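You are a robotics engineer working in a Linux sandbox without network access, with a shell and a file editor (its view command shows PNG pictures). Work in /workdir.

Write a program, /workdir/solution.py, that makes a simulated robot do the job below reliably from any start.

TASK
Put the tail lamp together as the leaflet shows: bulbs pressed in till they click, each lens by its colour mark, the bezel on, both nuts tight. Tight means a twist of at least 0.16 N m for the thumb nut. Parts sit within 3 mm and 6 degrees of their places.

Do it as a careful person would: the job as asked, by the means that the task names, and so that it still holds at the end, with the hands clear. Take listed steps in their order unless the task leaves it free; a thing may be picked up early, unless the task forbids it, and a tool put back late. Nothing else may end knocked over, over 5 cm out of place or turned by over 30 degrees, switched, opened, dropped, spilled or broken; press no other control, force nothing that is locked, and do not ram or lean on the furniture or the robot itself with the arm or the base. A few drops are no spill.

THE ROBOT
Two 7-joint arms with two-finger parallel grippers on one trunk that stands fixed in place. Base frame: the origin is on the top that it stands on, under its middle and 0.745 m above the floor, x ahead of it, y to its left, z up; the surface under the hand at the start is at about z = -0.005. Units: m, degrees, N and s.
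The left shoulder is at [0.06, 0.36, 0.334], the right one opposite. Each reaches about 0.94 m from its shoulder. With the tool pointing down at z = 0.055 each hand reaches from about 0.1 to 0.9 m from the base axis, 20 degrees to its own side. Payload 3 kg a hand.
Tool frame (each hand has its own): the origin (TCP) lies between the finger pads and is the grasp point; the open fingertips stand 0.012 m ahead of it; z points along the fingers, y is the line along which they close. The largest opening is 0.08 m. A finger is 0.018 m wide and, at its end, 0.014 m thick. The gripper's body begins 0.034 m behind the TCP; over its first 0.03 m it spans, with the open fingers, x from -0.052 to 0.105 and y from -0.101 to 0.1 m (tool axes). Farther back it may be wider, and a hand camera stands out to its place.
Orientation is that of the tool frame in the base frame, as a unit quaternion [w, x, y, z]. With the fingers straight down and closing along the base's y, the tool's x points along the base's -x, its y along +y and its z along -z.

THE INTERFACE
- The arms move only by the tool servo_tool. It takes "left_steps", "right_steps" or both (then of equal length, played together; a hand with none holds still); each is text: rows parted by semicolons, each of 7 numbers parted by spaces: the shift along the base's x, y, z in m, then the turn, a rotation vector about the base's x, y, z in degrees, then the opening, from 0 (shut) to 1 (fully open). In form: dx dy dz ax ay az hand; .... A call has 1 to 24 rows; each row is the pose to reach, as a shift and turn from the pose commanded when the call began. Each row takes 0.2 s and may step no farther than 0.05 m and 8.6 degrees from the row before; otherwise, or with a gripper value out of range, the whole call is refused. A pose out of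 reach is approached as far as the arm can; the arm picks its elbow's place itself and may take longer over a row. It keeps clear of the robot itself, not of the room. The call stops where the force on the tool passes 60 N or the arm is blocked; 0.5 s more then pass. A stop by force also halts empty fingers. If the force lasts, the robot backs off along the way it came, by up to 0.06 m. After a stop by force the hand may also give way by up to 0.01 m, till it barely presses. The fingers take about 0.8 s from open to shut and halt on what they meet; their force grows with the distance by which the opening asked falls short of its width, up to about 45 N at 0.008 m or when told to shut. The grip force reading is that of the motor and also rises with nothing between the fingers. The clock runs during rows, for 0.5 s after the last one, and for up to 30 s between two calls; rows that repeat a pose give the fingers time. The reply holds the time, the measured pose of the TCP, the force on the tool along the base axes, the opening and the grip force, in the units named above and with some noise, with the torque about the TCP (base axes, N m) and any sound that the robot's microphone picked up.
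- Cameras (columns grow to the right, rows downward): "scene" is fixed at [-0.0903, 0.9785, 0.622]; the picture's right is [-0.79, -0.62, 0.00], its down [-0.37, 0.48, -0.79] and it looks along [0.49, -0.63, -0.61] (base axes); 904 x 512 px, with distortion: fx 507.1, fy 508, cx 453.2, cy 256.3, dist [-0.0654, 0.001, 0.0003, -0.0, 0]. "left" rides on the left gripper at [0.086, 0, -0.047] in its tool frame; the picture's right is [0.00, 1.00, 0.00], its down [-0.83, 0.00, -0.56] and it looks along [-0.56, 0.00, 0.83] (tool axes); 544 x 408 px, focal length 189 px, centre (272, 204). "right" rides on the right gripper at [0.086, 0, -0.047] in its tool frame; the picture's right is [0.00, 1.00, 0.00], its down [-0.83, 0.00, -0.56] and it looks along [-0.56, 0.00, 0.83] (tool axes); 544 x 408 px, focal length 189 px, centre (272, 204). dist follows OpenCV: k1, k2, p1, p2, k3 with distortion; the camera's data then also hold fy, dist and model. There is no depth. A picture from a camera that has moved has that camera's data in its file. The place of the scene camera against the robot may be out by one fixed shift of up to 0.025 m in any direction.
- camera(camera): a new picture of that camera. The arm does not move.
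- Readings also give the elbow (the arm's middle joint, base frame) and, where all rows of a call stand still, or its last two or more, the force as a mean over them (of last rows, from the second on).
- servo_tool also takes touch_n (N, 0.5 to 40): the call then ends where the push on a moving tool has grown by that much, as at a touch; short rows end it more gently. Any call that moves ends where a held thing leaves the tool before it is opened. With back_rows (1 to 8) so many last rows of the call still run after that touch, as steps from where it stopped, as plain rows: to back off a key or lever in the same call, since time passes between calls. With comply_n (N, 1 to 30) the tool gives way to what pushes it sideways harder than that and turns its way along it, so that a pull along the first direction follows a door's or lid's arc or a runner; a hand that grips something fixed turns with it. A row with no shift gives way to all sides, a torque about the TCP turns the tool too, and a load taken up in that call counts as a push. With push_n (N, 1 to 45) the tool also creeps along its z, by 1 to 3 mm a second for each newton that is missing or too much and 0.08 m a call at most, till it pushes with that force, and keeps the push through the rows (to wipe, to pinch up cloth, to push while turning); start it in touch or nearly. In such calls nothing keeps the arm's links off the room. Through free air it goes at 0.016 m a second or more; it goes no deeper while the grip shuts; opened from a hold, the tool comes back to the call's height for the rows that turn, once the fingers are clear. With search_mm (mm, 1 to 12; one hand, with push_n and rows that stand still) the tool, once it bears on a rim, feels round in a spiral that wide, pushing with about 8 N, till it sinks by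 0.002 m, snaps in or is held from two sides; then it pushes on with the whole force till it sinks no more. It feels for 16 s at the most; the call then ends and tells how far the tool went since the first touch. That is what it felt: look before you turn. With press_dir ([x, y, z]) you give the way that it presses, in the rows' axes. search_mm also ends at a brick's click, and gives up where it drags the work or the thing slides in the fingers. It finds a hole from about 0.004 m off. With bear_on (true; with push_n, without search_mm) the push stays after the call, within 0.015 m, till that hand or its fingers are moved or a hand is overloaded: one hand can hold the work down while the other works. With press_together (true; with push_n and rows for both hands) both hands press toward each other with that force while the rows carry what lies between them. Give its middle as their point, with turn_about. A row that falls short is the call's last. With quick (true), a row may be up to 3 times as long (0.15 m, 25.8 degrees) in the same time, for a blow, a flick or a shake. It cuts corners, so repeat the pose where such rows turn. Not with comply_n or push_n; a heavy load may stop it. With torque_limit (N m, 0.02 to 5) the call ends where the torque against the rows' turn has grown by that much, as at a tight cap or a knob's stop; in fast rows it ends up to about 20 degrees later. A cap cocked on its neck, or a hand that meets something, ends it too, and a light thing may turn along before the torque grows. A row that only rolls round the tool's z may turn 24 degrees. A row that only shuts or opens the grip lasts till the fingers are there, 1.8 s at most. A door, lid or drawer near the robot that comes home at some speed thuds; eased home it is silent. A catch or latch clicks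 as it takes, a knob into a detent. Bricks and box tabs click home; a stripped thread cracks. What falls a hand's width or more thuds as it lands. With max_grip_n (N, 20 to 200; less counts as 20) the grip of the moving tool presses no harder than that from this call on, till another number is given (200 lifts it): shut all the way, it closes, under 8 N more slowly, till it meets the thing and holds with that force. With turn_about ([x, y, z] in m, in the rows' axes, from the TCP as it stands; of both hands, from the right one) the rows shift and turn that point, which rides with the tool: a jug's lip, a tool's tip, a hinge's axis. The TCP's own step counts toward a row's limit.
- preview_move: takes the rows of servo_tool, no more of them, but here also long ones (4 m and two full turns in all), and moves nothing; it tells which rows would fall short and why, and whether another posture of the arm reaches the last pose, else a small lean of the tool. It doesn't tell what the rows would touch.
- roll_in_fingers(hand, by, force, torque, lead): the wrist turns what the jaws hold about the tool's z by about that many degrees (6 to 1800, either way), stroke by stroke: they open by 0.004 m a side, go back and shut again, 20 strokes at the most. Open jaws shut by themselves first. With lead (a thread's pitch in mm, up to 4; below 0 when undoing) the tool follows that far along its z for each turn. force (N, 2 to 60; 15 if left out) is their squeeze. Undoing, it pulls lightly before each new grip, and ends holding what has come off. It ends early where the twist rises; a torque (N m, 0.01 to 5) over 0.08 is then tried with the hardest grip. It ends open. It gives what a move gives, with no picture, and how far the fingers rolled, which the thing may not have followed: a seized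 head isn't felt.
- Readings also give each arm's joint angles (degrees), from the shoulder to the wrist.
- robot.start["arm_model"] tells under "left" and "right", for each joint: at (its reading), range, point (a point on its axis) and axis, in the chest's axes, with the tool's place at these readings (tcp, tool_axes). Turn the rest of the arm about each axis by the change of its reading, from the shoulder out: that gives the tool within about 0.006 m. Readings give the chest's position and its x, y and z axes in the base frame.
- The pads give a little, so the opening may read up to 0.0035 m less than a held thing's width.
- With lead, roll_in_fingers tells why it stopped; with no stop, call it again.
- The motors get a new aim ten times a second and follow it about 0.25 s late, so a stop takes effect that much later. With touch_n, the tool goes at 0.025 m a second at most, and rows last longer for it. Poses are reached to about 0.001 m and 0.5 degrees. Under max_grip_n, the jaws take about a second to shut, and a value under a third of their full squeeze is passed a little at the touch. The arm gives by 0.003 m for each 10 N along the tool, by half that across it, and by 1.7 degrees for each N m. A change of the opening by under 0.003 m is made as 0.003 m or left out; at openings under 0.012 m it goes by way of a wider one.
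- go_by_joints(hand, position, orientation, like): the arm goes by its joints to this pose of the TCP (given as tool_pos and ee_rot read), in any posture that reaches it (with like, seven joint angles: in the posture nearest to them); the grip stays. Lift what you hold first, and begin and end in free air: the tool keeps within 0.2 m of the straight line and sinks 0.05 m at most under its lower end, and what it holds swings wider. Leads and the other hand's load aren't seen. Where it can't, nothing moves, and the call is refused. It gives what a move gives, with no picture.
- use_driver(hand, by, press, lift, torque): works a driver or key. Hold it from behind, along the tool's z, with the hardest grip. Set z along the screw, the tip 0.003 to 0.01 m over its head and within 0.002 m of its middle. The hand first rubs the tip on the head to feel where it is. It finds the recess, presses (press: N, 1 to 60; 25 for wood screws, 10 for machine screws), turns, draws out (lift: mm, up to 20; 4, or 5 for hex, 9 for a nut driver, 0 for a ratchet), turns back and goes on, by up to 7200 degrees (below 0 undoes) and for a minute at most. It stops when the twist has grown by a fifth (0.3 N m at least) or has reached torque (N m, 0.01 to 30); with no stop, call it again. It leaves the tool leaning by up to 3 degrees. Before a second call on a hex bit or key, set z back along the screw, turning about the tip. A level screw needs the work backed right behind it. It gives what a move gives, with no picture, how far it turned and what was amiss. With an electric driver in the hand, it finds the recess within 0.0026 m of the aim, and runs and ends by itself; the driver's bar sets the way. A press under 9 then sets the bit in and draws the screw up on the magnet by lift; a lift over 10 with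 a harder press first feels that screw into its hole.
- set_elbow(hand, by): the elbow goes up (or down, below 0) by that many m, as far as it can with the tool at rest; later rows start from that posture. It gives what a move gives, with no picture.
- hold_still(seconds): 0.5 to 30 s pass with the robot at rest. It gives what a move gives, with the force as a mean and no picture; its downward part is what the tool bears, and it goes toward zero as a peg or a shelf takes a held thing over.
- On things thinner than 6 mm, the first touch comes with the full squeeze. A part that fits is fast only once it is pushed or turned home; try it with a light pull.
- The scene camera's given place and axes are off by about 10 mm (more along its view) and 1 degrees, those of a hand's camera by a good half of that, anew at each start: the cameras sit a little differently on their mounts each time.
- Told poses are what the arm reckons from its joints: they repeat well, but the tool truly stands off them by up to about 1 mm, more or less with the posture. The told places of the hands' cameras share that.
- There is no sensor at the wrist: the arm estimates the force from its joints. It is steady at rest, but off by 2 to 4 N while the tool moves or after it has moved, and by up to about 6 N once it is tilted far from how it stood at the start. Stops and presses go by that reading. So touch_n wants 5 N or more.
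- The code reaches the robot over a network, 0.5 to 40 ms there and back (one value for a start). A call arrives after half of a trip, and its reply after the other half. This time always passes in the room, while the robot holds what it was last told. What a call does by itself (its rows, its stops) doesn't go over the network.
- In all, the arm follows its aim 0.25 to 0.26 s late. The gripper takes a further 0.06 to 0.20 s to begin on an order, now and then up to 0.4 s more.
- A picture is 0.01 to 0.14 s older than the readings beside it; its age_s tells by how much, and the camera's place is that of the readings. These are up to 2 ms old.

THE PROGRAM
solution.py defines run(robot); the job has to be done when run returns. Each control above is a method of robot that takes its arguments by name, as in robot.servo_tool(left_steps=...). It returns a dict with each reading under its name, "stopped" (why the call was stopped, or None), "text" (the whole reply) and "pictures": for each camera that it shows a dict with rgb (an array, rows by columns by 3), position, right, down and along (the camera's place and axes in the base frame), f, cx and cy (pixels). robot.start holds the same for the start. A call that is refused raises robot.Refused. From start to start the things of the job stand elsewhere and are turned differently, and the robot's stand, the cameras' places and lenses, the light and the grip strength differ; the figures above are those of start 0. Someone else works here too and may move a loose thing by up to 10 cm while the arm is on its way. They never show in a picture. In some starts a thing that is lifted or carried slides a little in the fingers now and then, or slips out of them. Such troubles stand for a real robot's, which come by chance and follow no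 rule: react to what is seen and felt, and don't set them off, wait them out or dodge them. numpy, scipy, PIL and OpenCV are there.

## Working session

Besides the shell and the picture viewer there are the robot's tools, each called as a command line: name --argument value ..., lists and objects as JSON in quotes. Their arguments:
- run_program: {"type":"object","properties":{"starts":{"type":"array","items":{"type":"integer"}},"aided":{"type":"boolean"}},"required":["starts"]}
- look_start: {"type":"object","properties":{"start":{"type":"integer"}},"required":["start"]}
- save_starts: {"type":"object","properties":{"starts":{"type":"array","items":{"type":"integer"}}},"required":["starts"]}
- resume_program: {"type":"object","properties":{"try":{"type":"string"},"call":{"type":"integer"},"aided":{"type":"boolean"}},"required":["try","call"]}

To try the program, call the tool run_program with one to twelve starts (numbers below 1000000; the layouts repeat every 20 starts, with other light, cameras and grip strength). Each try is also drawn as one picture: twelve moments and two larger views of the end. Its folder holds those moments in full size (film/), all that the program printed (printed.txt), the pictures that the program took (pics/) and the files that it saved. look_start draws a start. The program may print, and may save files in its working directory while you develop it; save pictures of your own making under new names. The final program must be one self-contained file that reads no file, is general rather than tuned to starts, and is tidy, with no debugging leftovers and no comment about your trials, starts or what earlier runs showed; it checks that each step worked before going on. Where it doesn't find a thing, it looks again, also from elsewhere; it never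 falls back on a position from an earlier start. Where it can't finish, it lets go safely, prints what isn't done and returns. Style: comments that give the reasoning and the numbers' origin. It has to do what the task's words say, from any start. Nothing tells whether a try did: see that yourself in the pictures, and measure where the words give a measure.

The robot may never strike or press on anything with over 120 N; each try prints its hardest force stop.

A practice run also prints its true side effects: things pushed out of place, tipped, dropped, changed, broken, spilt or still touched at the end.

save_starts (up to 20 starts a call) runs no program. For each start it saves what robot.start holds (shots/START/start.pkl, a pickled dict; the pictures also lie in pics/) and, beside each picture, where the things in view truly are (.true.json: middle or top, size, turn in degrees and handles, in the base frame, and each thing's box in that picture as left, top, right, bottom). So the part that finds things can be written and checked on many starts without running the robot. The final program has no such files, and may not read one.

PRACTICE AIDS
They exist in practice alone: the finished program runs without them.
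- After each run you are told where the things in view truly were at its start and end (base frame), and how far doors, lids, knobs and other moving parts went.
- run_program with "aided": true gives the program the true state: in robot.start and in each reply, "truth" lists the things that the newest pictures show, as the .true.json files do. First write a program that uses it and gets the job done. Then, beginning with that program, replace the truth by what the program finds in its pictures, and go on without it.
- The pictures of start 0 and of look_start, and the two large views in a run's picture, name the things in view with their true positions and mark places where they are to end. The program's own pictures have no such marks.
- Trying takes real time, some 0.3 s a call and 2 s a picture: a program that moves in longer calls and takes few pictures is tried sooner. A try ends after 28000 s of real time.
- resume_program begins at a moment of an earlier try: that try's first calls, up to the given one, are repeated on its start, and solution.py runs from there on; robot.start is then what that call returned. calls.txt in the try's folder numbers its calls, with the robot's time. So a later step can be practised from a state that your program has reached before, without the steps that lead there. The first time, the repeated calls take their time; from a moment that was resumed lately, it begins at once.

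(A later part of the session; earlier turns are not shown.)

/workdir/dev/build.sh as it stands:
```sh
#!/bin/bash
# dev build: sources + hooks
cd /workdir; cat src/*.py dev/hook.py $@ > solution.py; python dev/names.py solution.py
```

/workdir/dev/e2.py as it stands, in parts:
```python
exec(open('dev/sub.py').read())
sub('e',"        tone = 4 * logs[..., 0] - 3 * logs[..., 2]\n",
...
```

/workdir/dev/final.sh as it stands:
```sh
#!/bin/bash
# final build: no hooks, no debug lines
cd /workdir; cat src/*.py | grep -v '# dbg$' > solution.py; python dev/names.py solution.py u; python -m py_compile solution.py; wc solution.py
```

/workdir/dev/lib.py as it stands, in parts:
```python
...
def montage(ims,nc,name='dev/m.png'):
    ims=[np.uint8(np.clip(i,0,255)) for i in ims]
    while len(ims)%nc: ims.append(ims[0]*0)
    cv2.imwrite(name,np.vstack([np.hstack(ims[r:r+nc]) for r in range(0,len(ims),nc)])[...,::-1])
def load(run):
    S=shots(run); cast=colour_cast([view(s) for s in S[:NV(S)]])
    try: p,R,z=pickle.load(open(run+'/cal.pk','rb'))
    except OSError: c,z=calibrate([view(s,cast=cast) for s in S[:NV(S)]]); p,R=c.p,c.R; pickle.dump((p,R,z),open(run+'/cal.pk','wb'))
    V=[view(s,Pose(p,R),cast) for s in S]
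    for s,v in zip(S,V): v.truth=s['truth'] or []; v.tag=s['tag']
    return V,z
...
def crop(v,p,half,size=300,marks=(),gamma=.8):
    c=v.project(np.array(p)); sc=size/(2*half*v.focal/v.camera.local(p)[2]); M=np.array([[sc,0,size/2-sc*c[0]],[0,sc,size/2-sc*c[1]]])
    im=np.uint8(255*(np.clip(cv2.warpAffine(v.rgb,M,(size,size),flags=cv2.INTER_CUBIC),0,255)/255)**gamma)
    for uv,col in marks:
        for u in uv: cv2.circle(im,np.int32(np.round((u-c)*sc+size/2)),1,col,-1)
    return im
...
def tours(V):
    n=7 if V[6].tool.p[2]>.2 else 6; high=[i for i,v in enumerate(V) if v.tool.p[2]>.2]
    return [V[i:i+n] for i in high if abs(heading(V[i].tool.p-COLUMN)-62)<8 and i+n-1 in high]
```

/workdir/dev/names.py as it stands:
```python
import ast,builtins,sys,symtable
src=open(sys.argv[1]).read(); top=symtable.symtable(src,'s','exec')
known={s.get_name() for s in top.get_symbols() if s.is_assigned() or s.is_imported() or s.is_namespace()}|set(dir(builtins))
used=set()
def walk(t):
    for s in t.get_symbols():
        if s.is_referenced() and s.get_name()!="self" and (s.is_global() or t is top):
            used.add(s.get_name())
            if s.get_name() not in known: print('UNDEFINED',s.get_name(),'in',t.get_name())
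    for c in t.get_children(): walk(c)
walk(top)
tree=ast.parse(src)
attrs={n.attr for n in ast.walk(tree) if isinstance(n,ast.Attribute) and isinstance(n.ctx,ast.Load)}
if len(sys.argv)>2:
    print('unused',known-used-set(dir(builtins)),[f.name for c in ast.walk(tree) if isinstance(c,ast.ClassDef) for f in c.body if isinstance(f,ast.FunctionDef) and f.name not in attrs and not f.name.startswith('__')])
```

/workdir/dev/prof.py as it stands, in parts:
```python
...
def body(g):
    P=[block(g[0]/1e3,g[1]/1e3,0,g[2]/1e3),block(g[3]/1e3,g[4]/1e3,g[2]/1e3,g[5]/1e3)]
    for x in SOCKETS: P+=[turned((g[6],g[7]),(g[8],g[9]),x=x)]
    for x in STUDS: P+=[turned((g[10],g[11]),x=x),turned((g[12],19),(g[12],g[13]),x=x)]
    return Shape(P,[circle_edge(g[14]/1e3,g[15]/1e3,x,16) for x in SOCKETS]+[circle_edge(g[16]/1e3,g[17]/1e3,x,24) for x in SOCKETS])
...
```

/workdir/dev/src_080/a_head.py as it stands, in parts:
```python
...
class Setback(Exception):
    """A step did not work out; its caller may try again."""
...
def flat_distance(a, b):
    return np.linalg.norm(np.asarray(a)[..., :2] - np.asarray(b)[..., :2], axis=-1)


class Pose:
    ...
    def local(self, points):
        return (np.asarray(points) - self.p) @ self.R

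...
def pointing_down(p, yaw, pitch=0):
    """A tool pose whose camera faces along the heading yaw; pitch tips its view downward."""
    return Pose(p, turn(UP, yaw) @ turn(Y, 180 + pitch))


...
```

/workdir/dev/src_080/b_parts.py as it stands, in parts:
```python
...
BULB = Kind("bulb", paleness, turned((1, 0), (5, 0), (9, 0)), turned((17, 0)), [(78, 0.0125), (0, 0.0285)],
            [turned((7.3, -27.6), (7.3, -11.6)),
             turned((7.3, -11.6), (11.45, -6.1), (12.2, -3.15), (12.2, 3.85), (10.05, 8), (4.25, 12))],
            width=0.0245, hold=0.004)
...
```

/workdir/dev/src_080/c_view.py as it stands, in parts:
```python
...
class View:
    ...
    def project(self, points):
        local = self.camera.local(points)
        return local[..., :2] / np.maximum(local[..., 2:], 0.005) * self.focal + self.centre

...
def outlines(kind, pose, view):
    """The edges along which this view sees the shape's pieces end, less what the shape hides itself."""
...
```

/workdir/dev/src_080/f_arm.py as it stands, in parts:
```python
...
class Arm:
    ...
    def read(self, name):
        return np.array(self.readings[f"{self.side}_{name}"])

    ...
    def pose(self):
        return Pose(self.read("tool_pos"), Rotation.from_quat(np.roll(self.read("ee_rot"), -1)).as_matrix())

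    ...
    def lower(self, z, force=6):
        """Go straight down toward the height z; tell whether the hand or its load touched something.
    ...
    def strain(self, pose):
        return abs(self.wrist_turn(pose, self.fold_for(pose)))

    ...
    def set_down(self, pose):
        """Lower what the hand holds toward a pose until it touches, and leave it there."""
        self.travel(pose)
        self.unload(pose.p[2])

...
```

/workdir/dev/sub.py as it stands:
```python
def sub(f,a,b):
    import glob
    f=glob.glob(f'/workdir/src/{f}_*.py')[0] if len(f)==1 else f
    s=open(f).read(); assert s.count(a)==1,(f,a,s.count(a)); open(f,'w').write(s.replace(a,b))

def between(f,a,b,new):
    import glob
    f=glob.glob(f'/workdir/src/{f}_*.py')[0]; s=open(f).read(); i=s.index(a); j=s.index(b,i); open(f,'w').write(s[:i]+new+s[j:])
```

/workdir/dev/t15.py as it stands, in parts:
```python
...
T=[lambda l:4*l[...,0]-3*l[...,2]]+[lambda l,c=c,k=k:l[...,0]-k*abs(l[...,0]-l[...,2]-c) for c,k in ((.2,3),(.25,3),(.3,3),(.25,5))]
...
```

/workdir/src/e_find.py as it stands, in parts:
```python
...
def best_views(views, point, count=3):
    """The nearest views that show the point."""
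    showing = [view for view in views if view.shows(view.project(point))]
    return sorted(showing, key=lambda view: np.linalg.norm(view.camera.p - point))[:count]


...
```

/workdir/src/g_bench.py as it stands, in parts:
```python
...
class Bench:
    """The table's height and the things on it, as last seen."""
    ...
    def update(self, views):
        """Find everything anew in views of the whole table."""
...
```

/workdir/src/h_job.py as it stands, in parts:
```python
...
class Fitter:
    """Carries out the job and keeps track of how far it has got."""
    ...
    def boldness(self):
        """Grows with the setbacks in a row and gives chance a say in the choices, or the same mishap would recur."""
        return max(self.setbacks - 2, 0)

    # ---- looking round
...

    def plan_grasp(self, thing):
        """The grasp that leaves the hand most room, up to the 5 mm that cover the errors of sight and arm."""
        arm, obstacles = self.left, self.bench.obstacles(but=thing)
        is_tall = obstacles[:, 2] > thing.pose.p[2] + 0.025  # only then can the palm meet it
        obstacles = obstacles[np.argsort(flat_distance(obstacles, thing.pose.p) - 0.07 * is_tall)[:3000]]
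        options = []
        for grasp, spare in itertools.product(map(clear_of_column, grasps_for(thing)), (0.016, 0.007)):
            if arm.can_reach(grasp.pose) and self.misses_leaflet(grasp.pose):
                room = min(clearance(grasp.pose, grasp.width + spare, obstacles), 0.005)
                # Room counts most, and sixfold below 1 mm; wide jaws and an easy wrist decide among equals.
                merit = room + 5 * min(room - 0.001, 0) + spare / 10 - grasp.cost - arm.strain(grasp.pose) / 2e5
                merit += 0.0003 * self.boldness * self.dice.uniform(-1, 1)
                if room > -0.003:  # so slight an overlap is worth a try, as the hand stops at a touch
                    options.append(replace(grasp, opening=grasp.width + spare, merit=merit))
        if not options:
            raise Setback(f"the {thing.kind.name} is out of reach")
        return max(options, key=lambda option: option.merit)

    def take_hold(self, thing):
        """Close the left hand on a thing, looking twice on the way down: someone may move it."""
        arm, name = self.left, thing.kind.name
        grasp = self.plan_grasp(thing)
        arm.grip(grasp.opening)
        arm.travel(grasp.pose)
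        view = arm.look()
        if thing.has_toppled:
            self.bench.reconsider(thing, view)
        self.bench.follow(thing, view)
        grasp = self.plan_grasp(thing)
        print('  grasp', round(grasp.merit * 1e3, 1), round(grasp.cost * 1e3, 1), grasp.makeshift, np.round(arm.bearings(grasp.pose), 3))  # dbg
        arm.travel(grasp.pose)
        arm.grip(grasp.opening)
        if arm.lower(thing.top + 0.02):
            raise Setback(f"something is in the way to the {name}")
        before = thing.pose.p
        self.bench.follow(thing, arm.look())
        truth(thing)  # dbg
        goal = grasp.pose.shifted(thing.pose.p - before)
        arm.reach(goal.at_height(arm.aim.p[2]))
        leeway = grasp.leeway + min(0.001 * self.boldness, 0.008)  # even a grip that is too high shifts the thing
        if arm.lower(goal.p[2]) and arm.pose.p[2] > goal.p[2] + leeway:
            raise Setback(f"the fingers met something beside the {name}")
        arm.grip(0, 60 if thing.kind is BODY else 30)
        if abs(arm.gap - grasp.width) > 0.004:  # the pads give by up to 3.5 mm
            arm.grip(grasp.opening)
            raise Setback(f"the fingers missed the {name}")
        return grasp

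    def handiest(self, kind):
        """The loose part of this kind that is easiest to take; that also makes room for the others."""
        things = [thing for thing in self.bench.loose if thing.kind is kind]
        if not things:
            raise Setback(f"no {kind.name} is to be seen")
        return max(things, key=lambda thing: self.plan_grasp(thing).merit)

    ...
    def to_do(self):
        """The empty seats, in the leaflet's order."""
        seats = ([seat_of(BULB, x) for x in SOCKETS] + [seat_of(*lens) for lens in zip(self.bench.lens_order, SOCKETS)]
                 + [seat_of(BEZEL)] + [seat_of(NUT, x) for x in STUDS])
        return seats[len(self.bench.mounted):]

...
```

run_program --starts '[344,325,312,303]' --aided true

```text
start 344: the program ran to its end; ended at 795 s after 514 calls; force stops 0; side effects: none; picture: runs/083_start344/film.png
truly, at the start (base frame, m): lamp body middle [0.323, 0.175, 0.012], turned 51.0 degrees; orange lens middle [0.385, 0.409, 0.02], turned -88.0 degrees; red lens middle [0.38, 0.579, 0.02], turned -88.0 degrees; white lens middle [0.392, 0.494, 0.02], turned -88.0 degrees; chrome bezel middle [0.336, -0.155, 0.008], turned 1.0 degrees; pearl bulb middle [0.264, 0.57, 0.008], turned 87.0 degrees; pearl bulb middle [0.3, 0.54, 0.008], turned 146.0 degrees; pearl bulb middle [0.232, 0.51, 0.008], turned 134.0 degrees; thumb nut middle [0.245, 0.389, 0.006], turned 25.0 degrees; thumb nut middle [0.318, -0.23, 0.006], turned -89.0 degrees; tail lamp leaflet middle [0.603, 0.068, 0.125], turned -90.0 degrees; black parts tray middle [0.342, 0.493, 0.0], turned -88.0 degrees; black parts tray middle [0.336, -0.185, 0.0], turned -89.0 degrees
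truly, at the end (base frame, m): lamp body middle [0.323, 0.175, 0.012], turned 52.0 degrees; orange lens middle [0.385, 0.409, 0.02], turned -88.0 degrees; red lens middle [0.38, 0.579, 0.02], turned -88.0 degrees; white lens middle [0.392, 0.494, 0.02], turned -88.0 degrees; chrome bezel middle [0.336, -0.155, 0.008], turned 1.0 degrees; pearl bulb middle [0.323, 0.175, 0.029], turned -117.0 degrees; pearl bulb middle [0.357, 0.219, 0.029], turned 108.0 degrees; pearl bulb middle [0.288, 0.131, 0.029], turned -129.0 degrees; thumb nut middle [0.245, 0.389, 0.006], turned 25.0 degrees; black parts tray middle [0.342, 0.492, 0.0], turned -88.0 degrees; red t-shirt middle [0.338, -0.421, 0.022], its own corners (two of the hem, then the upper outer ends) [[0.36, -0.431, -0.002], [0.331, -0.418, 0.049], [0.238, -0.423, -0.002], [0.434, -0.415, -0.002]], the middle of its top edge [0.244, -0.338, 0.0], 23% lying open; shallow basket middle [0.339, -0.408, 0.018], turned 2.0 degrees
calls 514 shots 90 cpu 122

start 325: the program ran to its end; ended at 512 s after 331 calls; force stops 0; side effects: none; picture: runs/083_start325/film.png
truly, at the start (base frame, m): lamp body middle [0.328, 0.159, 0.014], turned -135.0 degrees; orange lens middle [0.461, 0.455, 0.023], turned -96.0 degrees; red lens middle [0.477, 0.624, 0.023], turned -96.0 degrees; white lens middle [0.479, 0.538, 0.023], turned -96.0 degrees; chrome bezel middle [0.343, -0.086, 0.01], turned -2.0 degrees; pearl bulb middle [0.399, 0.661, 0.01], turned 160.0 degrees; pearl bulb middle [0.366, 0.555, 0.01], turned -10.0 degrees; pearl bulb middle [0.371, 0.514, 0.02], turned -96.0 degrees; thumb nut middle [0.365, 0.451, 0.008], turned -96.0 degrees; thumb nut middle [0.321, -0.16, 0.008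], turned -92.0 degrees; tail lamp leaflet middle [0.637, 0.154, 0.128], turned -94.0 degrees; black parts tray middle [0.429, 0.543, 0.002], turned -96.0 degrees; black parts tray middle [0.342, -0.116, 0.002], turned -92.0 degrees
truly, at the end (base frame, m): lamp body middle [0.328, 0.159, 0.014], turned -135.0 degrees; orange lens middle [0.461, 0.455, 0.023], turned -95.0 degrees; red lens middle [0.479, 0.624, 0.023], turned -93.0 degrees; white lens middle [0.479, 0.538, 0.023], turned -95.0 degrees; chrome bezel middle [0.343, -0.086, 0.01], turned -2.0 degrees; pearl bulb middle [0.289, 0.119, 0.032], turned 162.0 degrees; pearl bulb middle [0.328, 0.159, 0.032], turned -147.0 degrees; pearl bulb middle [0.367, 0.199, 0.032], turned 150.0 degrees; thumb nut middle [0.365, 0.451, 0.008], turned -95.0 degrees; thumb nut middle [0.321, -0.16, 0.008], turned -92.0 degrees; black parts tray middle [0.429, 0.543, 0.002], turned -95.0 degrees; red t-shirt middle [0.31, -0.363, 0.024], its own corners (two of the hem, then the upper outer ends) [[0.331, -0.376, 0.001], [0.303, -0.359, 0.052], [0.211, -0.352, 0.0], [0.406, -0.369, 0.0]], the middle of its top edge [0.227, -0.268, 0.003], 23% lying open; shallow basket middle [0.313, -0.35, 0.02], turned -6.0 degrees
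calls 331 shots 54 cpu 63

start 312: the program ran to its end; ended at 568 s after 378 calls; force stops 0; side effects: none; picture: runs/083_start312/film.png
truly, at the start (base frame, m): lamp body middle [0.29, 0.156, 0.018], turned -138.0 degrees; orange lens middle [0.31, 0.464, 0.026], turned -88.0 degrees; red lens middle [0.304, 0.634, 0.026], turned -88.0 degrees; white lens middle [0.317, 0.549, 0.026], turned -88.0 degrees; chrome bezel middle [0.337, -0.109, 0.014], turned 2.0 degrees; pearl bulb middle [0.142, 0.602, 0.014], turned -132.0 degrees; pearl bulb middle [0.181, 0.559, 0.014], turned 77.0 degrees; pearl bulb middle [0.229, 0.531, 0.014], turned 127.0 degrees; thumb nut middle [0.223, 0.349, 0.008], turned 131.0 degrees; thumb nut middle [0.319, -0.184, 0.012], turned -88.0 degrees; tail lamp leaflet middle [0.568, 0.21, 0.131], turned -84.0 degrees; black parts tray middle [0.338, -0.139, 0.006], turned -88.0 degrees; black parts tray middle [0.267, 0.547, 0.006], turned -88.0 degrees
truly, at the end (base frame, m): lamp body middle [0.29, 0.156, 0.018], turned -138.0 degrees; orange lens middle [0.31, 0.464, 0.026], turned -88.0 degrees; red lens middle [0.303, 0.634, 0.026], turned -88.0 degrees; white lens middle [0.317, 0.549, 0.026], turned -88.0 degrees; chrome bezel middle [0.337, -0.109, 0.014], turned 2.0 degrees; pearl bulb middle [0.331, 0.194, 0.035], turned -132.0 degrees; pearl bulb middle [0.29, 0.156, 0.035], turned -45.0 degrees; pearl bulb middle [0.249, 0.118, 0.035], turned 53.0 degrees; thumb nut middle [0.223, 0.349, 0.008], turned 131.0 degrees; thumb nut middle [0.319, -0.184, 0.012], turned -88.0 degrees; black parts tray middle [0.267, 0.547, 0.006], turned -88.0 degrees; red t-shirt middle [0.344, -0.378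, 0.028], its own corners (two of the hem, then the upper outer ends) [[0.367, -0.386, 0.004], [0.337, -0.375, 0.055], [0.244, -0.387, 0.004], [0.439, -0.365, 0.004]], the middle of its top edge [0.244, -0.301, 0.006], 23% lying open; shallow basket middle [0.344, -0.365, 0.024], turned 6.0 degrees
calls 378 shots 45 cpu 52

start 303: the program ran to its end; ended at 558 s after 375 calls; force stops 0; side effects: none; picture: runs/083_start303/film.png
truly, at the start (base frame, m): lamp body middle [0.35, 0.276, 0.017], turned -81.0 degrees; orange lens middle [0.34, 0.477, 0.026], turned -83.0 degrees; red lens middle [0.319, 0.646, 0.026], turned -83.0 degrees; white lens middle [0.34, 0.563, 0.026], turned -83.0 degrees; chrome bezel middle [0.437, -0.078, 0.013], turned 4.0 degrees; pearl bulb middle [0.168, 0.634, 0.014], turned -37.0 degrees; pearl bulb middle [0.177, 0.571, 0.014], turned -118.0 degrees; pearl bulb middle [0.215, 0.495, 0.014], turned 132.0 degrees; thumb nut middle [0.267, 0.453, 0.011], turned -163.0 degrees; thumb nut middle [0.422, -0.154, 0.011], turned -86.0 degrees; tail lamp leaflet middle [0.582, 0.24, 0.131], turned -83.0 degrees; black parts tray middle [0.439, -0.108, 0.005], turned -86.0 degrees; black parts tray middle [0.29, 0.556, 0.005], turned -83.0 degrees
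truly, at the end (base frame, m): lamp body middle [0.35, 0.276, 0.017], turned -81.0 degrees; orange lens middle [0.34, 0.477, 0.026], turned -83.0 degrees; red lens middle [0.319, 0.646, 0.026], turned -83.0 degrees; white lens middle [0.34, 0.563, 0.026], turned -83.0 degrees; chrome bezel middle [0.437, -0.078, 0.013], turned 4.0 degrees; pearl bulb middle [0.358, 0.221, 0.035], turned -96.0 degrees; pearl bulb middle [0.342, 0.332, 0.035], turned 99.0 degrees; pearl bulb middle [0.35, 0.276, 0.035], turned 13.0 degrees; thumb nut middle [0.267, 0.453, 0.011], turned -163.0 degrees; thumb nut middle [0.422, -0.154, 0.011], turned -86.0 degrees; black parts tray middle [0.29, 0.556, 0.005], turned -83.0 degrees; red t-shirt middle [0.373, -0.354, 0.027], its own corners (two of the hem, then the upper outer ends) [[0.396, -0.362, 0.004], [0.366, -0.351, 0.055], [0.274, -0.365, 0.003], [0.468, -0.339, 0.003]], the middle of its top edge [0.272, -0.28, 0.006], 23% lying open; shallow basket middle [0.373, -0.34, 0.023], turned 7.0 degrees
calls 375 shots 45 cpu 50
```

```bash
cd /workdir && bash dev/final.sh; for s in 344 325 312 303; do echo "--- $s"; grep -E '^(==|Setback|INJECT|  short|  held|  click)' runs/083_start$s/log.txt | cut -c1-70 | tr '\n' '|' | tr -s ' ' ; echo; done
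```

```text
unused {'run', 'line_edge', 'outline'} []
 1654 10805 85486 solution.py
--- 344
== bulb| held 0.83 [ 1. -0.2 3.6] [56.1 0.5]| held 0.83 [ 0.2 -0.2 4.3] [0.9 1.4]| held 0.87 [ 0.7 -0.1 4.1] [-0.1 0.6]| short 6 11.9 off [-0. 0.5]| short 12 1.5 off [ 0.5 -0.1]| click at 0.9|== bulb| held 0.88 [-3.8 -0.4 3.7] [47.9 30.2]| held 0.9 [-0.5 -0.3 2.6] [-0.9 11.5]| held 0.83 [-0.8 -0.1 3. ] [-1. 11.3]|INJECT [-0.0248 0.019 0. ]|Setback: injected.|== bulb|Setback: the bulb is out of reach.|== bulb| held 0.91 [-1.5 -0.4 5.7] [55.8 -0.5]| held 0.87 [-1. -0.2 4.8] [-0.8 0.1]| held 0.85 [-1.8 -0.2 5.3] [-2. -0.1]| short 6 1.2 off [ 0.1 -0.2]| click at 0.0|== bulb|Setback: the fingers met something beside the bulb.|== bulb|Setback: the bulb is out of reach.|== bulb|Setback: the bulb is out of reach.|== bulb|Setback: the bulb is out of reach.|== bulb|Setback: the bulb is out of reach.|== bulb|Setback: the bulb had to be moved into the open.|== bulb| held 0.81 [ 0.3 -0. 3.6] [56.1 -0.4]| held 0.92 [-0.2 -0.2 4.3] [0.6 0. ]| held 0.93 [-0.6 -0.3 4. ] [-0.4 -0.5]| short 6 1.3 off [-0.2 -0.8]| click at 0.4|
--- 325
== bulb| held 0.87 [ 1.2 -0.2 4.3] [-1. -0.2]| held 0.87 [ 1.7 -0. 3.9] [-0.2 -0.6]| short 6 2.2 off [ 0.3 -0.2]| click at 21.5|== bulb|Setback: the bulb had to be moved into the open.|== bulb| held 0.82 [ 0.9 -0.3 4. ] [55.9 0.3]| held 0.86 [ 0.1 -0.3 5.1] [-0.1 0.2]| held 0.89 [ 0.1 -0.2 5. ] [0. 0.4]| short 6 2.2 off [0. 0.2]| click at 27.6|== bulb|Setback: the bulb has slipped out of the fingers.|== bulb| held 0.81 [-5.1 -0.2 3.4] [55. 2.9]| held 0.89 [-0.1 -0.1 5.1] [ 1.2 -1.8]| held 0.89 [0.1 0.1 4.9] [ 1.1 -2.2]|INJECT [ 0.0277 -0.0088 0. ]|Setback: the left hand was held up on its way.|== bulb| held 0.81 [-4. 0.5 3.4] [55.5 -3.6]| held 0.86 [-0.1 -0.2 4.4] [0.1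 0.5]| held 0.9 [ 0.3 -0. 4.3] [-0.4 -0.1]| short 6 1.2 off [0.2 0. ]| click at 0.0|
--- 312
== bulb| held 0.82 [-3.7 0.3 3.8] [ 53.1 -19.5]| held 0.9 [-0.1 -0.1 3.6] [-0.5 -3.6]| held 0.88 [-0.4 -0.1 4. ] [-1.2 -4. ]| short 6 2.3 off [0.3 0. ]| click at 37.1|== bulb| held 0.93 [ 0.4 -0. 3.6] [56. -0.4]| held 0.89 [ 1. -0.2 7.2] [-2.2 -0.2]| held 0.89 [ 1.3 -0.1 6.9] [-2.1 -0.3]|INJECT [0.0257 0.0132 0. ]|Setback: the left hand was held up on its way.|== bulb| held 0.9 [0.5 0.1 3.7] [-0.9 0.5]| held 0.9 [ 0.8 -0.2 3.6] [-0.7 0.2]| short 6 2.5 off [ 0.1 -0.2]| click at 38.9|== bulb|Setback: the bulb had to be moved into the open.|== bulb| held 0.83 [-0.3 -0. 3.9] [55.8 -0.3]| held 0.87 [-0.4 0.2 5. ] [-1.7 0. ]| held 0.83 [-0.8 -0.1 5.1] [-2.1 -0.1]| short 6 2.3 off [-0. -0.1]| click at 39.8|
--- 303
== bulb| held 0.93 [1. 0. 3.9] [55.8 -0.4]| held 0.89 [-0.8 -0. 4.5] [ 0.3 -0.5]| held 0.91 [-0.5 -0.3 4.1] [-0.2 -0.3]| short 6 2.9 off [ 0.2 -0.2]| click at 35.6|== bulb|Setback: the bulb had to be moved into the open.|== bulb| held 0.95 [0.7 0.2 3.9] [55.7 0.1]| held 0.84 [0.4 0.1 3.9] [-0.1 -0.5]| held 0.91 [-0.1 0. 3.9] [ 0.1 -1.1]|INJECT [0.0287 0.0171 0. ]|Setback: the left hand was held up on its way.|== bulb| held 0.9 [ 0.4 -0.2 2.7] [-0.7 0.5]| held 0.89 [ 0.5 -0.1 3.1] [-0.8 0.3]| short 6 2.6 off [ 0.2 -0.4]| click at 40.9|== bulb| held 0.85 [ 0.5 -0.3 3.7] [54.1 15.3]| held 0.89 [ 0.2 -0.5 3.2] [-0.7 7.8]| held 0.91 [0.3 0. 3.5] [-0.5 8.3]| short 6 2.5 off [0.3 0. ]| click at 34.0|
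```

```bash
cd /workdir && awk '/INJECT/{p=1} p' runs/083_start344/log.txt | grep -E '^(Setback|  sight bulb|  grasp|  follow|    truth pearl)' | cut -c1-200 | head -40; for s in 325 312 303; do grep -A1 INJECT runs/083_start$s/log.txt | tail -1 | cut -c1-330; done; cat > dev/t10.py <<'EOF'
exec(open('dev/lib.py').read())
def truth(t): pass
run='runs/083_start344'; V,z=load(run)
class Rb: start=pickle.load(open('shots/344/start.pkl','rb'))
f=Fitter(Rb); b=f.bench=Bench(z); T=tours(V); ims=[]
with contextlib.redirect_stdout(None): b.update(T[0])
seats=f.to_do()
for m,t in ((1,T[1]),(2,T[3]),(2,T[7])):
    b.mounted=seats[:m]
    with contextlib.redirect_stdout(None): b.update(t)
    th=min(b.loose,key=lambda t:flat_distance(t.pose.p,b.body.p)); print(b.body.local(th.pose.p)*1e3,th.tilt,[b.body.local(r.pose.p).round(3) for r in b.rings])
    for v in best_views(b.views,th.pose.p,3): ims.append(crop(v,th.pose.p,.045,280,[(v.project(th.pose(outlines(BULB,th.pose,v)[:,:3])),(255,0,0))]))
montage(ims,3)
EOF
python dev/t10.py
```

```text
Setback: injected.
  sight bulb [(0.89, [0.2604, 0.5626, 0.0093], 78), (0.86, [0.2579, 0.3408, 0.0053], 78)]
    truth pearl bulb [0.288, 0.131, 0.029] err [34.6 43.9 -0.3] tilt 0 0.0 yaw -129.0 51.3
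Setback: the bulb is out of reach.
  sight bulb [(0.88, [0.2605, 0.5627, 0.0093], 78), (0.83, [0.2578, 0.341, 0.0053], 78)]
    truth pearl bulb [0.288, 0.131, 0.029] err [34.4 44.  -0.3] tilt 0 0.0 yaw -129.0 51.3
  follow 0.89 [ 0.1 -0.4  0. ]
  grasp 5.2 0.7 False [ 0.283 44.974 42.496]
  follow 0.78 [-0.1 -0.6  0.1]
    truth pearl bulb [0.262, 0.57, 0.008] err [-1.2 -0.5 -0.3] tilt 78 78.0 yaw 129.0 -92.4
    truth pearl bulb [0.36, 0.04, 0.232] err [-0.   1.1  0.8] tilt 75 76.9 yaw -53.0 88.2
    truth pearl bulb [0.321, 0.174, 0.101] err [0.4 0.9 1. ] tilt 2 0.8 yaw -117.0 -128.6
    truth pearl bulb [0.322, 0.174, 0.047] err [0.1 0.4 1.1] tilt 1 1.2 yaw -117.0 -128.4
    truth pearl bulb [0.323, 0.175, 0.029] err [-0.6 -0.3 -0.4] tilt 0 0.0 yaw -117.0 51.4
  follow 0.73 [-1.3  0.8  0. ]
  grasp -21.4 6.1 True [  0.197  -5.302 142.01 ]
  follow 0.6 [-0.2  0.1  0.1]
    truth pearl bulb [0.264, 0.336, 0.004] err [-1.7  0.8 -0.3] tilt 78 78.0 yaw -138.0 139.5
Setback: the fingers met something beside the bulb.
  sight bulb [(0.85, [0.2578, 0.3408, 0.0053], 78)]
    truth pearl bulb [0.323, 0.175, 0.029] err [34.1 43.7 -0.3] tilt 0 0.0 yaw -117.0 51.4
Setback: the bulb is out of reach.
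  sight bulb [(0.87, [0.2578, 0.341, 0.0053], 78)]
    truth pearl bulb [0.323, 0.175, 0.029] err [34.  43.7 -0.3] tilt 0 0.0 yaw -117.0 51.4
Setback: the bulb is out of reach.
  sight bulb [(0.87, [0.2579, 0.341, 0.0053], 78)]
    truth pearl bulb [0.323, 0.175, 0.029] err [34.1 43.7 -0.3] tilt 0 0.0 yaw -117.0 51.4
Setback: the bulb is out of reach.
  sight bulb [(0.85, [0.2579, 0.3407, 0.0053], 78)]
    truth pearl bulb [0.323, 0.175, 0.029] err [34.2 43.7 -0.3] tilt 0 0.0 yaw -117.0 51.3
Setback: the bulb is out of reach.
  sight bulb [(0.84, [0.2577, 0.3411, 0.0053], 78)]
    truth pearl bulb [0.323, 0.175, 0.029] err [34.  43.8 -0.3] tilt 0 0.0 yaw -117.0 51.3
  follow 0.71 [-1.2  1.   0. ]
  grasp -21.0 6.6 True [  0.197  -5.225 161.637]
  follow 0.72 [-0.6  0.1  0.1]
    truth pearl bulb [0.264, 0.336, 0.004] err [-2.6  0.5 -0.3] tilt 78 78.0 yaw -138.0 133.3
Setback: the bulb had to be moved into the open.
  sight bulb [(0.87, [0.2418, -0.0044, 0.0053], 78)]
    truth pearl bulb [0.323, 0.175, 0.029] err [34.2 43.8 -0.3] tilt 0 0.0 yaw -117.0 51.4
#245 t375.8 servo l left_s=3x[-0.0258 -0.0135 -0 -14.06 -14.22 -0.38 0] -> [0.2625 0.1052 0.064] F[-1.9 -0.4 -1.4] Tz0.02 g0.0236/26.9 q[104 21 -57 173 -32 -27 -51]  
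#163 t244.5 servo l left_s=3x[-0.01 -0.0271 -0 14.74 13.5 0.74 0] -> [0.2848 0.1432 0.0682] F[1.2 2.3 -1.0] Tz0.15 g0.0235/26.3 q[34 27 16 133 163 -33 -73]  left hand out of reach, approached as far as the arm can: row 2 (row 2: joint 5, 6 at its end (1 is at the shoulder); short by 0.005 m and 3.0 degrees) head pan, tilt: [25.1
#206 t315.6 servo l left_s=3x[0.0212 -0.0258 -0 -2.99 19.77 -0.05 0] -> [0.3625 0.2612 0.0653] F[-2.5 -0.6 1.1] Tz-0.03 g0.0236/24.3 q[-9 30 28 131 163 -33 -49]  left hand out of reach, approached as far as the arm can: row 2 (row 2: joint 5, 6 at its end (1 is at the shoulder); short by 0.003 m and 2.0 degrees)
[ 88.878 154.283  12.534] 78.00221179265877 [array([0.197, 0.203, 0.014]), array([0.296, 0.288, 0.014]), array([0.247, 0.245, 0.014])]
[ 89.371 153.808  12.587] 78.00237075499696 [array([0.297, 0.287, 0.014]), array([0.247, 0.245, 0.014]), array([0.198, 0.203, 0.014])]
[ 89.491 153.882  12.581] 77.99849716507646 [array([0.297, 0.287, 0.014]), array([0.247, 0.245, 0.014]), array([0.198, 0.202, 0.014])]
```

View /workdir/dev/m.png

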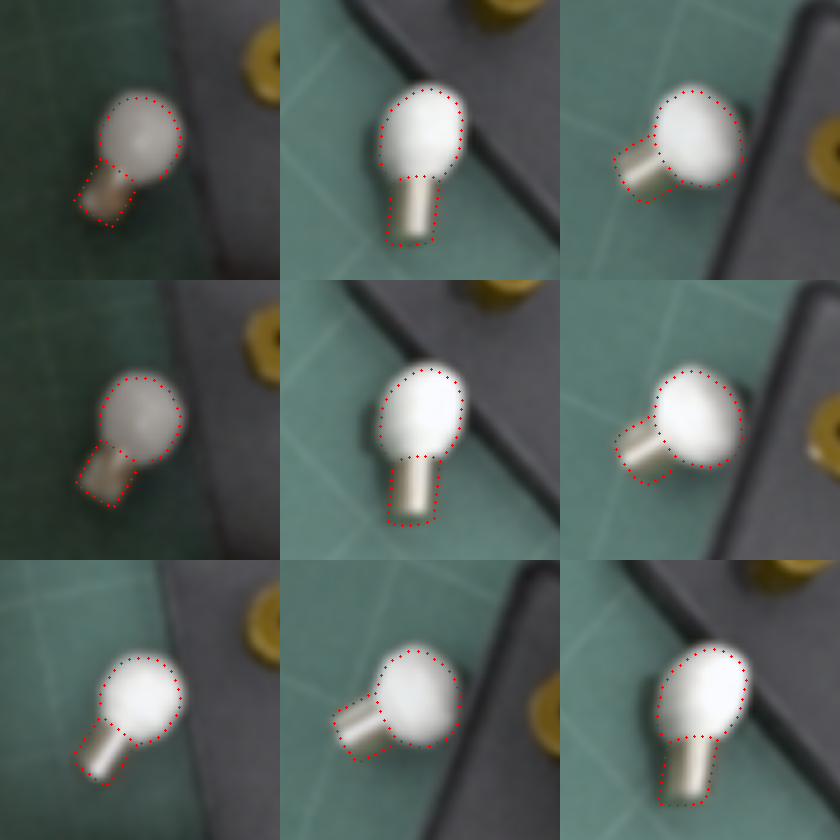

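```bash
cd /workdir && cat > dev/e3.py <<'EOF'
exec(open('dev/sub.py').read())
sub('h','''        """Grows with the setbacks in a row and gives chance a say in the choices, or the same mishap would recur."""
        return max(self.setbacks - 2, 0)
''','''        """A length by which margins give way as setbacks pile up, or the same mishap would recur."""
        return 0.001 * np.clip(self.setbacks - 2, 0, 10)
''')
between('h','    def plan_grasp(self, thing):','        arm, obstacles','''    def weigh_grasps(self, thing):
        """The grasps in reach, rated by the room they leave, up to the 5 mm that cover the errors of sight and arm."""
''')
between('h',"                merit += 0.0003 * self.boldness","    def take_hold",'''                merit += 0.4 * self.boldness * self.dice.uniform(-1, 1)
                if room > -0.003 - 0.4 * self.boldness:  # a slight overlap is worth a try: the hand stops at a touch
                    options.append(replace(grasp, opening=grasp.width + spare, merit=merit))
        return options

    def plan_grasp(self, thing):
        options = self.weigh_grasps(thing)
        if not options:
            raise Setback(f"the {thing.kind.name} is out of reach")
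        return max(options, key=lambda option: option.merit)

''')
between('h',"        leeway = grasp.leeway + min(","            raise Setback",'''        # When bold, it grips from too high up rather than not at all: even a miss shifts the thing.
        if arm.lower(goal.p[2]) and arm.pose.p[2] > goal.p[2] + grasp.leeway + self.boldness:
''')
sub('h',"key=lambda thing: self.plan_grasp(thing).merit)","key=lambda thing: max((grasp.merit for grasp in self.weigh_grasps(thing)), default=-np.inf))")
EOF
python dev/e3.py; cat > dev/inj_bulb.py <<'EOF'

_stand,_todo=Fitter.stand_up,Fitter.to_do
def _st(self):
    if len(self.bench.mounted)>=1+int(self.bench.body.p[0]*1e5)%2 and not hasattr(self,'did'):
        self.did=1; r=np.random.default_rng(int(self.bench.body.p[1]*1e7)); side=r.choice([-1,1])
        off=np.r_[r.uniform(.024,.03),side*r.uniform(.012,.022),0.02]
        poses=[pointing_down(self.bench.body(off),y) for y in range(0,360,15)]
        pose=min(poses,key=lambda p:self.left.strain(p)+r.uniform(0,150)); print('INJECT',off)
        self.left.set_down(pose); self.held=None
        raise Setback('injected')
    _stand(self)
Fitter.stand_up=_st
Fitter.to_do=lambda s:[x for x in _todo(s) if x.kind is BULB]
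EOF
bash dev/build.sh dev/inj_bulb.py
```

```text
(no output)
```

run_program --starts '[344,325,312,303]' --aided true

```text
start 344: the program ran to its end; ended at 481 s after 316 calls; force stops 0; side effects: none; picture: runs/084_start344/film.png
truly, at the start (base frame, m): lamp body middle [0.323, 0.175, 0.012], turned 51.0 degrees; orange lens middle [0.385, 0.409, 0.02], turned -88.0 degrees; red lens middle [0.38, 0.579, 0.02], turned -88.0 degrees; white lens middle [0.392, 0.494, 0.02], turned -88.0 degrees; chrome bezel middle [0.336, -0.155, 0.008], turned 1.0 degrees; pearl bulb middle [0.264, 0.57, 0.008], turned 87.0 degrees; pearl bulb middle [0.3, 0.54, 0.008], turned 146.0 degrees; pearl bulb middle [0.232, 0.51, 0.008], turned 134.0 degrees; thumb nut middle [0.245, 0.389, 0.006], turned 25.0 degrees; thumb nut middle [0.318, -0.23, 0.006], turned -89.0 degrees; tail lamp leaflet middle [0.603, 0.068, 0.125], turned -90.0 degrees; black parts tray middle [0.342, 0.493, 0.0], turned -88.0 degrees; black parts tray middle [0.336, -0.185, 0.0], turned -89.0 degrees
truly, at the end (base frame, m): lamp body middle [0.323, 0.175, 0.012], turned 51.0 degrees; orange lens middle [0.385, 0.409, 0.02], turned -88.0 degrees; red lens middle [0.38, 0.579, 0.02], turned -88.0 degrees; white lens middle [0.392, 0.494, 0.02], turned -88.0 degrees; chrome bezel middle [0.336, -0.155, 0.008], turned 1.0 degrees; pearl bulb middle [0.323, 0.175, 0.029], turned -117.0 degrees; pearl bulb middle [0.358, 0.219, 0.029], turned 18.0 degrees; pearl bulb middle [0.288, 0.132, 0.029], turned -130.0 degrees; thumb nut middle [0.245, 0.389, 0.006], turned 25.0 degrees; black parts tray middle [0.342, 0.493, 0.0], turned -88.0 degrees; red t-shirt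 middle [0.338, -0.421, 0.022], its own corners (two of the hem, then the upper outer ends) [[0.36, -0.431, -0.002], [0.331, -0.418, 0.049], [0.238, -0.423, -0.002], [0.434, -0.415, -0.002]], the middle of its top edge [0.244, -0.338, 0.0], 23% lying open; shallow basket middle [0.339, -0.408, 0.018], turned 2.0 degrees
calls 316 shots 43 cpu 42

start 325: the program ran to its end; ended at 554 s after 354 calls; force stops 0; side effects: none; picture: runs/084_start325/film.png
truly, at the start (base frame, m): lamp body middle [0.328, 0.159, 0.014], turned -135.0 degrees; orange lens middle [0.461, 0.455, 0.023], turned -96.0 degrees; red lens middle [0.477, 0.624, 0.023], turned -96.0 degrees; white lens middle [0.479, 0.538, 0.023], turned -96.0 degrees; chrome bezel middle [0.343, -0.086, 0.01], turned -2.0 degrees; pearl bulb middle [0.399, 0.661, 0.01], turned 160.0 degrees; pearl bulb middle [0.366, 0.555, 0.01], turned -10.0 degrees; pearl bulb middle [0.371, 0.514, 0.02], turned -96.0 degrees; thumb nut middle [0.365, 0.451, 0.008], turned -96.0 degrees; thumb nut middle [0.321, -0.16, 0.008], turned -92.0 degrees; tail lamp leaflet middle [0.637, 0.154, 0.128], turned -94.0 degrees; black parts tray middle [0.429, 0.543, 0.002], turned -96.0 degrees; black parts tray middle [0.342, -0.116, 0.002], turned -92.0 degrees
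truly, at the end (base frame, m): lamp body middle [0.328, 0.159, 0.014], turned -135.0 degrees; orange lens middle [0.461, 0.455, 0.023], turned -95.0 degrees; red lens middle [0.477, 0.624, 0.023], turned -96.0 degrees; white lens middle [0.479, 0.538, 0.023], turned -96.0 degrees; chrome bezel middle [0.343, -0.086, 0.01], turned -2.0 degrees; pearl bulb middle [0.289, 0.119, 0.032], turned -124.0 degrees; pearl bulb middle [0.328, 0.159, 0.032], turned -146.0 degrees; pearl bulb middle [0.367, 0.198, 0.032], turned 147.0 degrees; thumb nut middle [0.365, 0.451, 0.008], turned -95.0 degrees; thumb nut middle [0.321, -0.16, 0.008], turned -92.0 degrees; black parts tray middle [0.429, 0.543, 0.002], turned -95.0 degrees; red t-shirt middle [0.31, -0.363, 0.024], its own corners (two of the hem, then the upper outer ends) [[0.331, -0.376, 0.001], [0.303, -0.359, 0.052], [0.211, -0.352, 0.0], [0.406, -0.369, 0.0]], the middle of its top edge [0.227, -0.268, 0.003], 23% lying open; shallow basket middle [0.313, -0.35, 0.02], turned -6.0 degrees
calls 354 shots 60 cpu 73

start 312: the program ran to its end; ended at 549 s after 370 calls; force stops 0; side effects: none; picture: runs/084_start312/film.png
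truly, at the start (base frame, m): lamp body middle [0.29, 0.156, 0.018], turned -138.0 degrees; orange lens middle [0.31, 0.464, 0.026], turned -88.0 degrees; red lens middle [0.304, 0.634, 0.026], turned -88.0 degrees; white lens middle [0.317, 0.549, 0.026], turned -88.0 degrees; chrome bezel middle [0.337, -0.109, 0.014], turned 2.0 degrees; pearl bulb middle [0.142, 0.602, 0.014], turned -132.0 degrees; pearl bulb middle [0.181, 0.559, 0.014], turned 77.0 degrees; pearl bulb middle [0.229, 0.531, 0.014], turned 127.0 degrees; thumb nut middle [0.223, 0.349, 0.008], turned 131.0 degrees; thumb nut middle [0.319, -0.184, 0.012], turned -88.0 degrees; tail lamp leaflet middle [0.568, 0.21, 0.131], turned -84.0 degrees; black parts tray middle [0.338, -0.139, 0.006], turned -88.0 degrees; black parts tray middle [0.267, 0.547, 0.006], turned -88.0 degrees
truly, at the end (base frame, m): lamp body middle [0.29, 0.156, 0.018], turned -138.0 degrees; orange lens middle [0.31, 0.464, 0.026], turned -88.0 degrees; red lens middle [0.304, 0.634, 0.026], turned -88.0 degrees; white lens middle [0.317, 0.549, 0.026], turned -88.0 degrees; chrome bezel middle [0.337, -0.109, 0.014], turned 2.0 degrees; pearl bulb middle [0.331, 0.194, 0.035], turned -133.0 degrees; pearl bulb middle [0.29, 0.156, 0.035], turned -77.0 degrees; pearl bulb middle [0.249, 0.118, 0.035], turned 54.0 degrees; thumb nut middle [0.223, 0.349, 0.008], turned 131.0 degrees; thumb nut middle [0.319, -0.184, 0.012], turned -88.0 degrees; black parts tray middle [0.267, 0.547, 0.006], turned -88.0 degrees; red t-shirt middle [0.344, -0.378, 0.028], its own corners (two of the hem, then the upper outer ends) [[0.367, -0.386, 0.004], [0.337, -0.375, 0.055], [0.244, -0.387, 0.004], [0.439, -0.365, 0.004]],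 the middle of its top edge [0.244, -0.301, 0.006], 23% lying open; shallow basket middle [0.344, -0.365, 0.024], turned 6.0 degrees
calls 370 shots 43 cpu 46

start 303: the program ran to its end; ended at 601 s after 393 calls; force stops 0; side effects: none; picture: runs/084_start303/film.png
truly, at the start (base frame, m): lamp body middle [0.35, 0.276, 0.017], turned -81.0 degrees; orange lens middle [0.34, 0.477, 0.026], turned -83.0 degrees; red lens middle [0.319, 0.646, 0.026], turned -83.0 degrees; white lens middle [0.34, 0.563, 0.026], turned -83.0 degrees; chrome bezel middle [0.437, -0.078, 0.013], turned 4.0 degrees; pearl bulb middle [0.168, 0.634, 0.014], turned -37.0 degrees; pearl bulb middle [0.177, 0.571, 0.014], turned -118.0 degrees; pearl bulb middle [0.215, 0.495, 0.014], turned 132.0 degrees; thumb nut middle [0.267, 0.453, 0.011], turned -163.0 degrees; thumb nut middle [0.422, -0.154, 0.011], turned -86.0 degrees; tail lamp leaflet middle [0.582, 0.24, 0.131], turned -83.0 degrees; black parts tray middle [0.439, -0.108, 0.005], turned -86.0 degrees; black parts tray middle [0.29, 0.556, 0.005], turned -83.0 degrees
truly, at the end (base frame, m): lamp body middle [0.35, 0.276, 0.017], turned -81.0 degrees; orange lens middle [0.34, 0.477, 0.026], turned -83.0 degrees; red lens middle [0.319, 0.646, 0.026], turned -83.0 degrees; white lens middle [0.34, 0.563, 0.026], turned -83.0 degrees; chrome bezel middle [0.437, -0.078, 0.013], turned 4.0 degrees; pearl bulb middle [0.35, 0.276, 0.035], turned 82.0 degrees; pearl bulb middle [0.342, 0.331, 0.035], turned 99.0 degrees; pearl bulb middle [0.358, 0.221, 0.035], turned -137.0 degrees; thumb nut middle [0.267, 0.453, 0.011], turned -163.0 degrees; thumb nut middle [0.422, -0.154,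 0.011], turned -86.0 degrees; black parts tray middle [0.29, 0.556, 0.005], turned -83.0 degrees; red t-shirt middle [0.373, -0.354, 0.027], its own corners (two of the hem, then the upper outer ends) [[0.396, -0.362, 0.004], [0.366, -0.351, 0.055], [0.274, -0.365, 0.003], [0.468, -0.339, 0.003]], the middle of its top edge [0.272, -0.28, 0.006], 23% lying open; shallow basket middle [0.373, -0.34, 0.023], turned 7.0 degrees
calls 393 shots 52 cpu 60
```

```bash
cd /workdir && bash dev/final.sh; for s in 344 325 312 303; do echo "--- $s"; awk '/INJECT/{p=1} p' $(ls -d runs/*_start$s | tail -1)/log.txt | grep -E '^(==|Setback|INJECT|  short|  sight bulb|  click)' | cut -c1-100 | tr '\n' '|' | tr -s ' ' ; echo; done
```

```text
unused {'line_edge', 'outline', 'run'} []
 1658 10824 85662 solution.py
--- 344
INJECT [ 0.0281 -0.0165 0.02 ]|Setback: injected.| sight bulb [(0.9, [0.2603, 0.5626, 0.0093], 78), (0.79, [0.447, 0.2577, 0.0053], 78)]|== bulb| short 6 1.2 off [-0. -0.3]| click at 1.1|== bulb|Setback: the bulb had to be moved into the open.| sight bulb [(0.88, [0.2394, -0.0028, 0.0053], 78)]|== bulb| short 6 11.3 off [-0. 0.3]| short 12 1.5 off [0. 0.1]| click at 0.6|
--- 325
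INJECT [ 0.0286 -0.0154 0.02 ]|Setback: injected.| sight bulb [(0.71, [0.2959, 0.1485, 0.0234], 78), (0.31, [0.32, -0.2691, 0.0077], 78), (0.27, [0.4|== bulb|Setback: the bulb had to be moved into the open.| sight bulb [(0.81, [0.3863, 0.0251, 0.0077], 78)]|== bulb| short 6 11.2 off [-0.1 0.2]| short 12 1.0 off [-0.2 -0.1]| click at -1.2|
--- 312
INJECT [ 0.0253 -0.0181 0.02 ]|Setback: injected.| sight bulb [(0.83, [0.233, 0.5239, 0.0152], 78), (0.81, [0.1491, 0.101, 0.0112], 78)]|== bulb| short 6 2.8 off [-0.3 -0.2]| click at 33.9|== bulb|Setback: the bulb had to be moved into the open.| sight bulb [(0.88, [0.3111, 0.0201, 0.0112], 78)]|== bulb| short 6 11.5 off [-1.1 0.3]| short 12 2.4 off [0.1 0.2]| click at 40.9|
--- 303
INJECT [0.0259 0.0134 0.02 ]|Setback: injected.| sight bulb [(0.86, [0.3829, 0.2424, 0.0266], 78), (0.79, [0.1604, 0.6376, 0.0149], 78)]|== bulb| short 6 2.7 off [-0.3 0. ]| click at 33.6|== bulb|Setback: the bulb had to be moved into the open.| sight bulb [(0.87, [0.2502, 0.0737, 0.0109], 78)]|== bulb| short 6 2.4 off [-0. 0.]| click at 38.4|
```

```bash
cd /workdir && awk 'length>120' solution.py; grep -n "dbg\|truth\|INJECT" solution.py; diff dev/final_080.py solution.py; cp solution.py dev/final_085.py; rm -rf dev/src_085; cp -r src dev/src_085
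```

```text
592c592,593
<         tone = 4 * logs[..., 0] - 3 * logs[..., 2]
---
>         # In pictures of the base, red exceeds blue by a third; brass and the colour marks go far beyond that.
>         tone = logs[..., 0] - 3 * abs(logs[..., 0] - logs[..., 2] - 0.3)
956,959c957,961
<         """The height of what a thing at this place lies on."""
<         on_tray = any((abs(tray.pose.local([*place[:2], 0])) < tray.kind.inside.max(0))[:2].all()
<                       for tray in self.trays)
<         return self.table + TRAY_FLOOR * on_tray
---
>         """The height of what a thing at this place lies on: the table, a tray, or the body's flange or ridge."""
>         floors = ([(tray.pose, tray.kind.inside, TRAY_FLOOR) for tray in self.trays]
>                   + [(self.body, step, step[:, 2].max()) for step in BODY.pieces[:2]])
>         return self.table + max(height * (abs(pose.local([*place[:2], 0])) < outline.max(0))[:2].all()
>                                 for pose, outline, height in floors)
1180d1181
<         # Setbacks in a row give chance a growing say in all choices, or the same mishap would recur.
1182a1184,1188
>     @property
>     def boldness(self):
>         """A length by which margins give way as setbacks pile up, or the same mishap would recur."""
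>         return 0.001 * np.clip(self.setbacks - 2, 0, 10)
> 
1218,1219c1224,1225
<     def plan_grasp(self, thing):
<         """The grasp that leaves the hand most room, up to the 5 mm that cover the errors of sight and arm."""
---
>     def weigh_grasps(self, thing):
>         """The grasps in reach, rated by the room they leave, up to the 5 mm that cover the errors of sight and arm."""
1229,1230c1235,1236
<                 merit += 0.0003 * max(self.setbacks - 2, 0) * self.dice.uniform(-1, 1)
<                 if room > -0.003:  # so slight an overlap is worth a try, as the hand stops at a touch
---
>                 merit += 0.4 * self.boldness * self.dice.uniform(-1, 1)
>                 if room > -0.003 - 0.4 * self.boldness:  # a slight overlap is worth a try: the hand stops at a touch
1231a1238,1241
>         return options
> 
>     def plan_grasp(self, thing):
>         options = self.weigh_grasps(thing)
1255c1265,1266
<         if arm.lower(goal.p[2]) and arm.pose.p[2] > goal.p[2] + grasp.leeway:
---
>         # When bold, it grips from too high up rather than not at all: even a miss shifts the thing.
>         if arm.lower(goal.p[2]) and arm.pose.p[2] > goal.p[2] + grasp.leeway + self.boldness:
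1268c1279
<         return max(things, key=lambda thing: self.plan_grasp(thing).merit)
---
>         return max(things, key=lambda thing: max((grasp.merit for grasp in self.weigh_grasps(thing)), default=-np.inf))
1319,1321c1330,1335
<         # If it isn't where it was, try in turn each way that it can move between the pads.
<         for way in np.diag(play(0.003, 0.003, 4, 4))[[2, 0, 4, 5] * 2]:
<             if support < 0.55:
---
>         # If it isn't where it was, try in turn each way that it can move between the pads. Of a bulb, the
>         # ball alone bears out over half, so its slide and sideways lean are tried unless nearly all of it fits.
>         ways = np.diag(play(0.003, 0.003, 4, 4))
>         for way, enough in ([(way, 0.8) for way in ways[[2, 3] * 2] if kind is BULB]
>                             + [(way, 0.55) for way in ways[[2, 0, 4, 5] * 2]]):
>             if support < enough:
1424c1438
<     def feel_for_seat(self, seat, goal):
---
>     def feel_for_seat(self, seat, goal, may_search):
1427c1441
<         for force in (6, 12, None, 12):
---
>         for force in (6, 12, None, 12) if may_search else (6, 12):
1440c1454
<         for _ in range(3):
---
>         for attempt in range(3):
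1442c1456,1457
<             if (seat.kind is not BEZEL or self.slip_over(goal)) and self.feel_for_seat(seat, goal):
---
>             may_search = seat.kind is not BULB or attempt > 0  # rubbed round on a rim, a bulb may swivel in the pads
>             if (seat.kind is not BEZEL or self.slip_over(goal)) and self.feel_for_seat(seat, goal, may_search):
```

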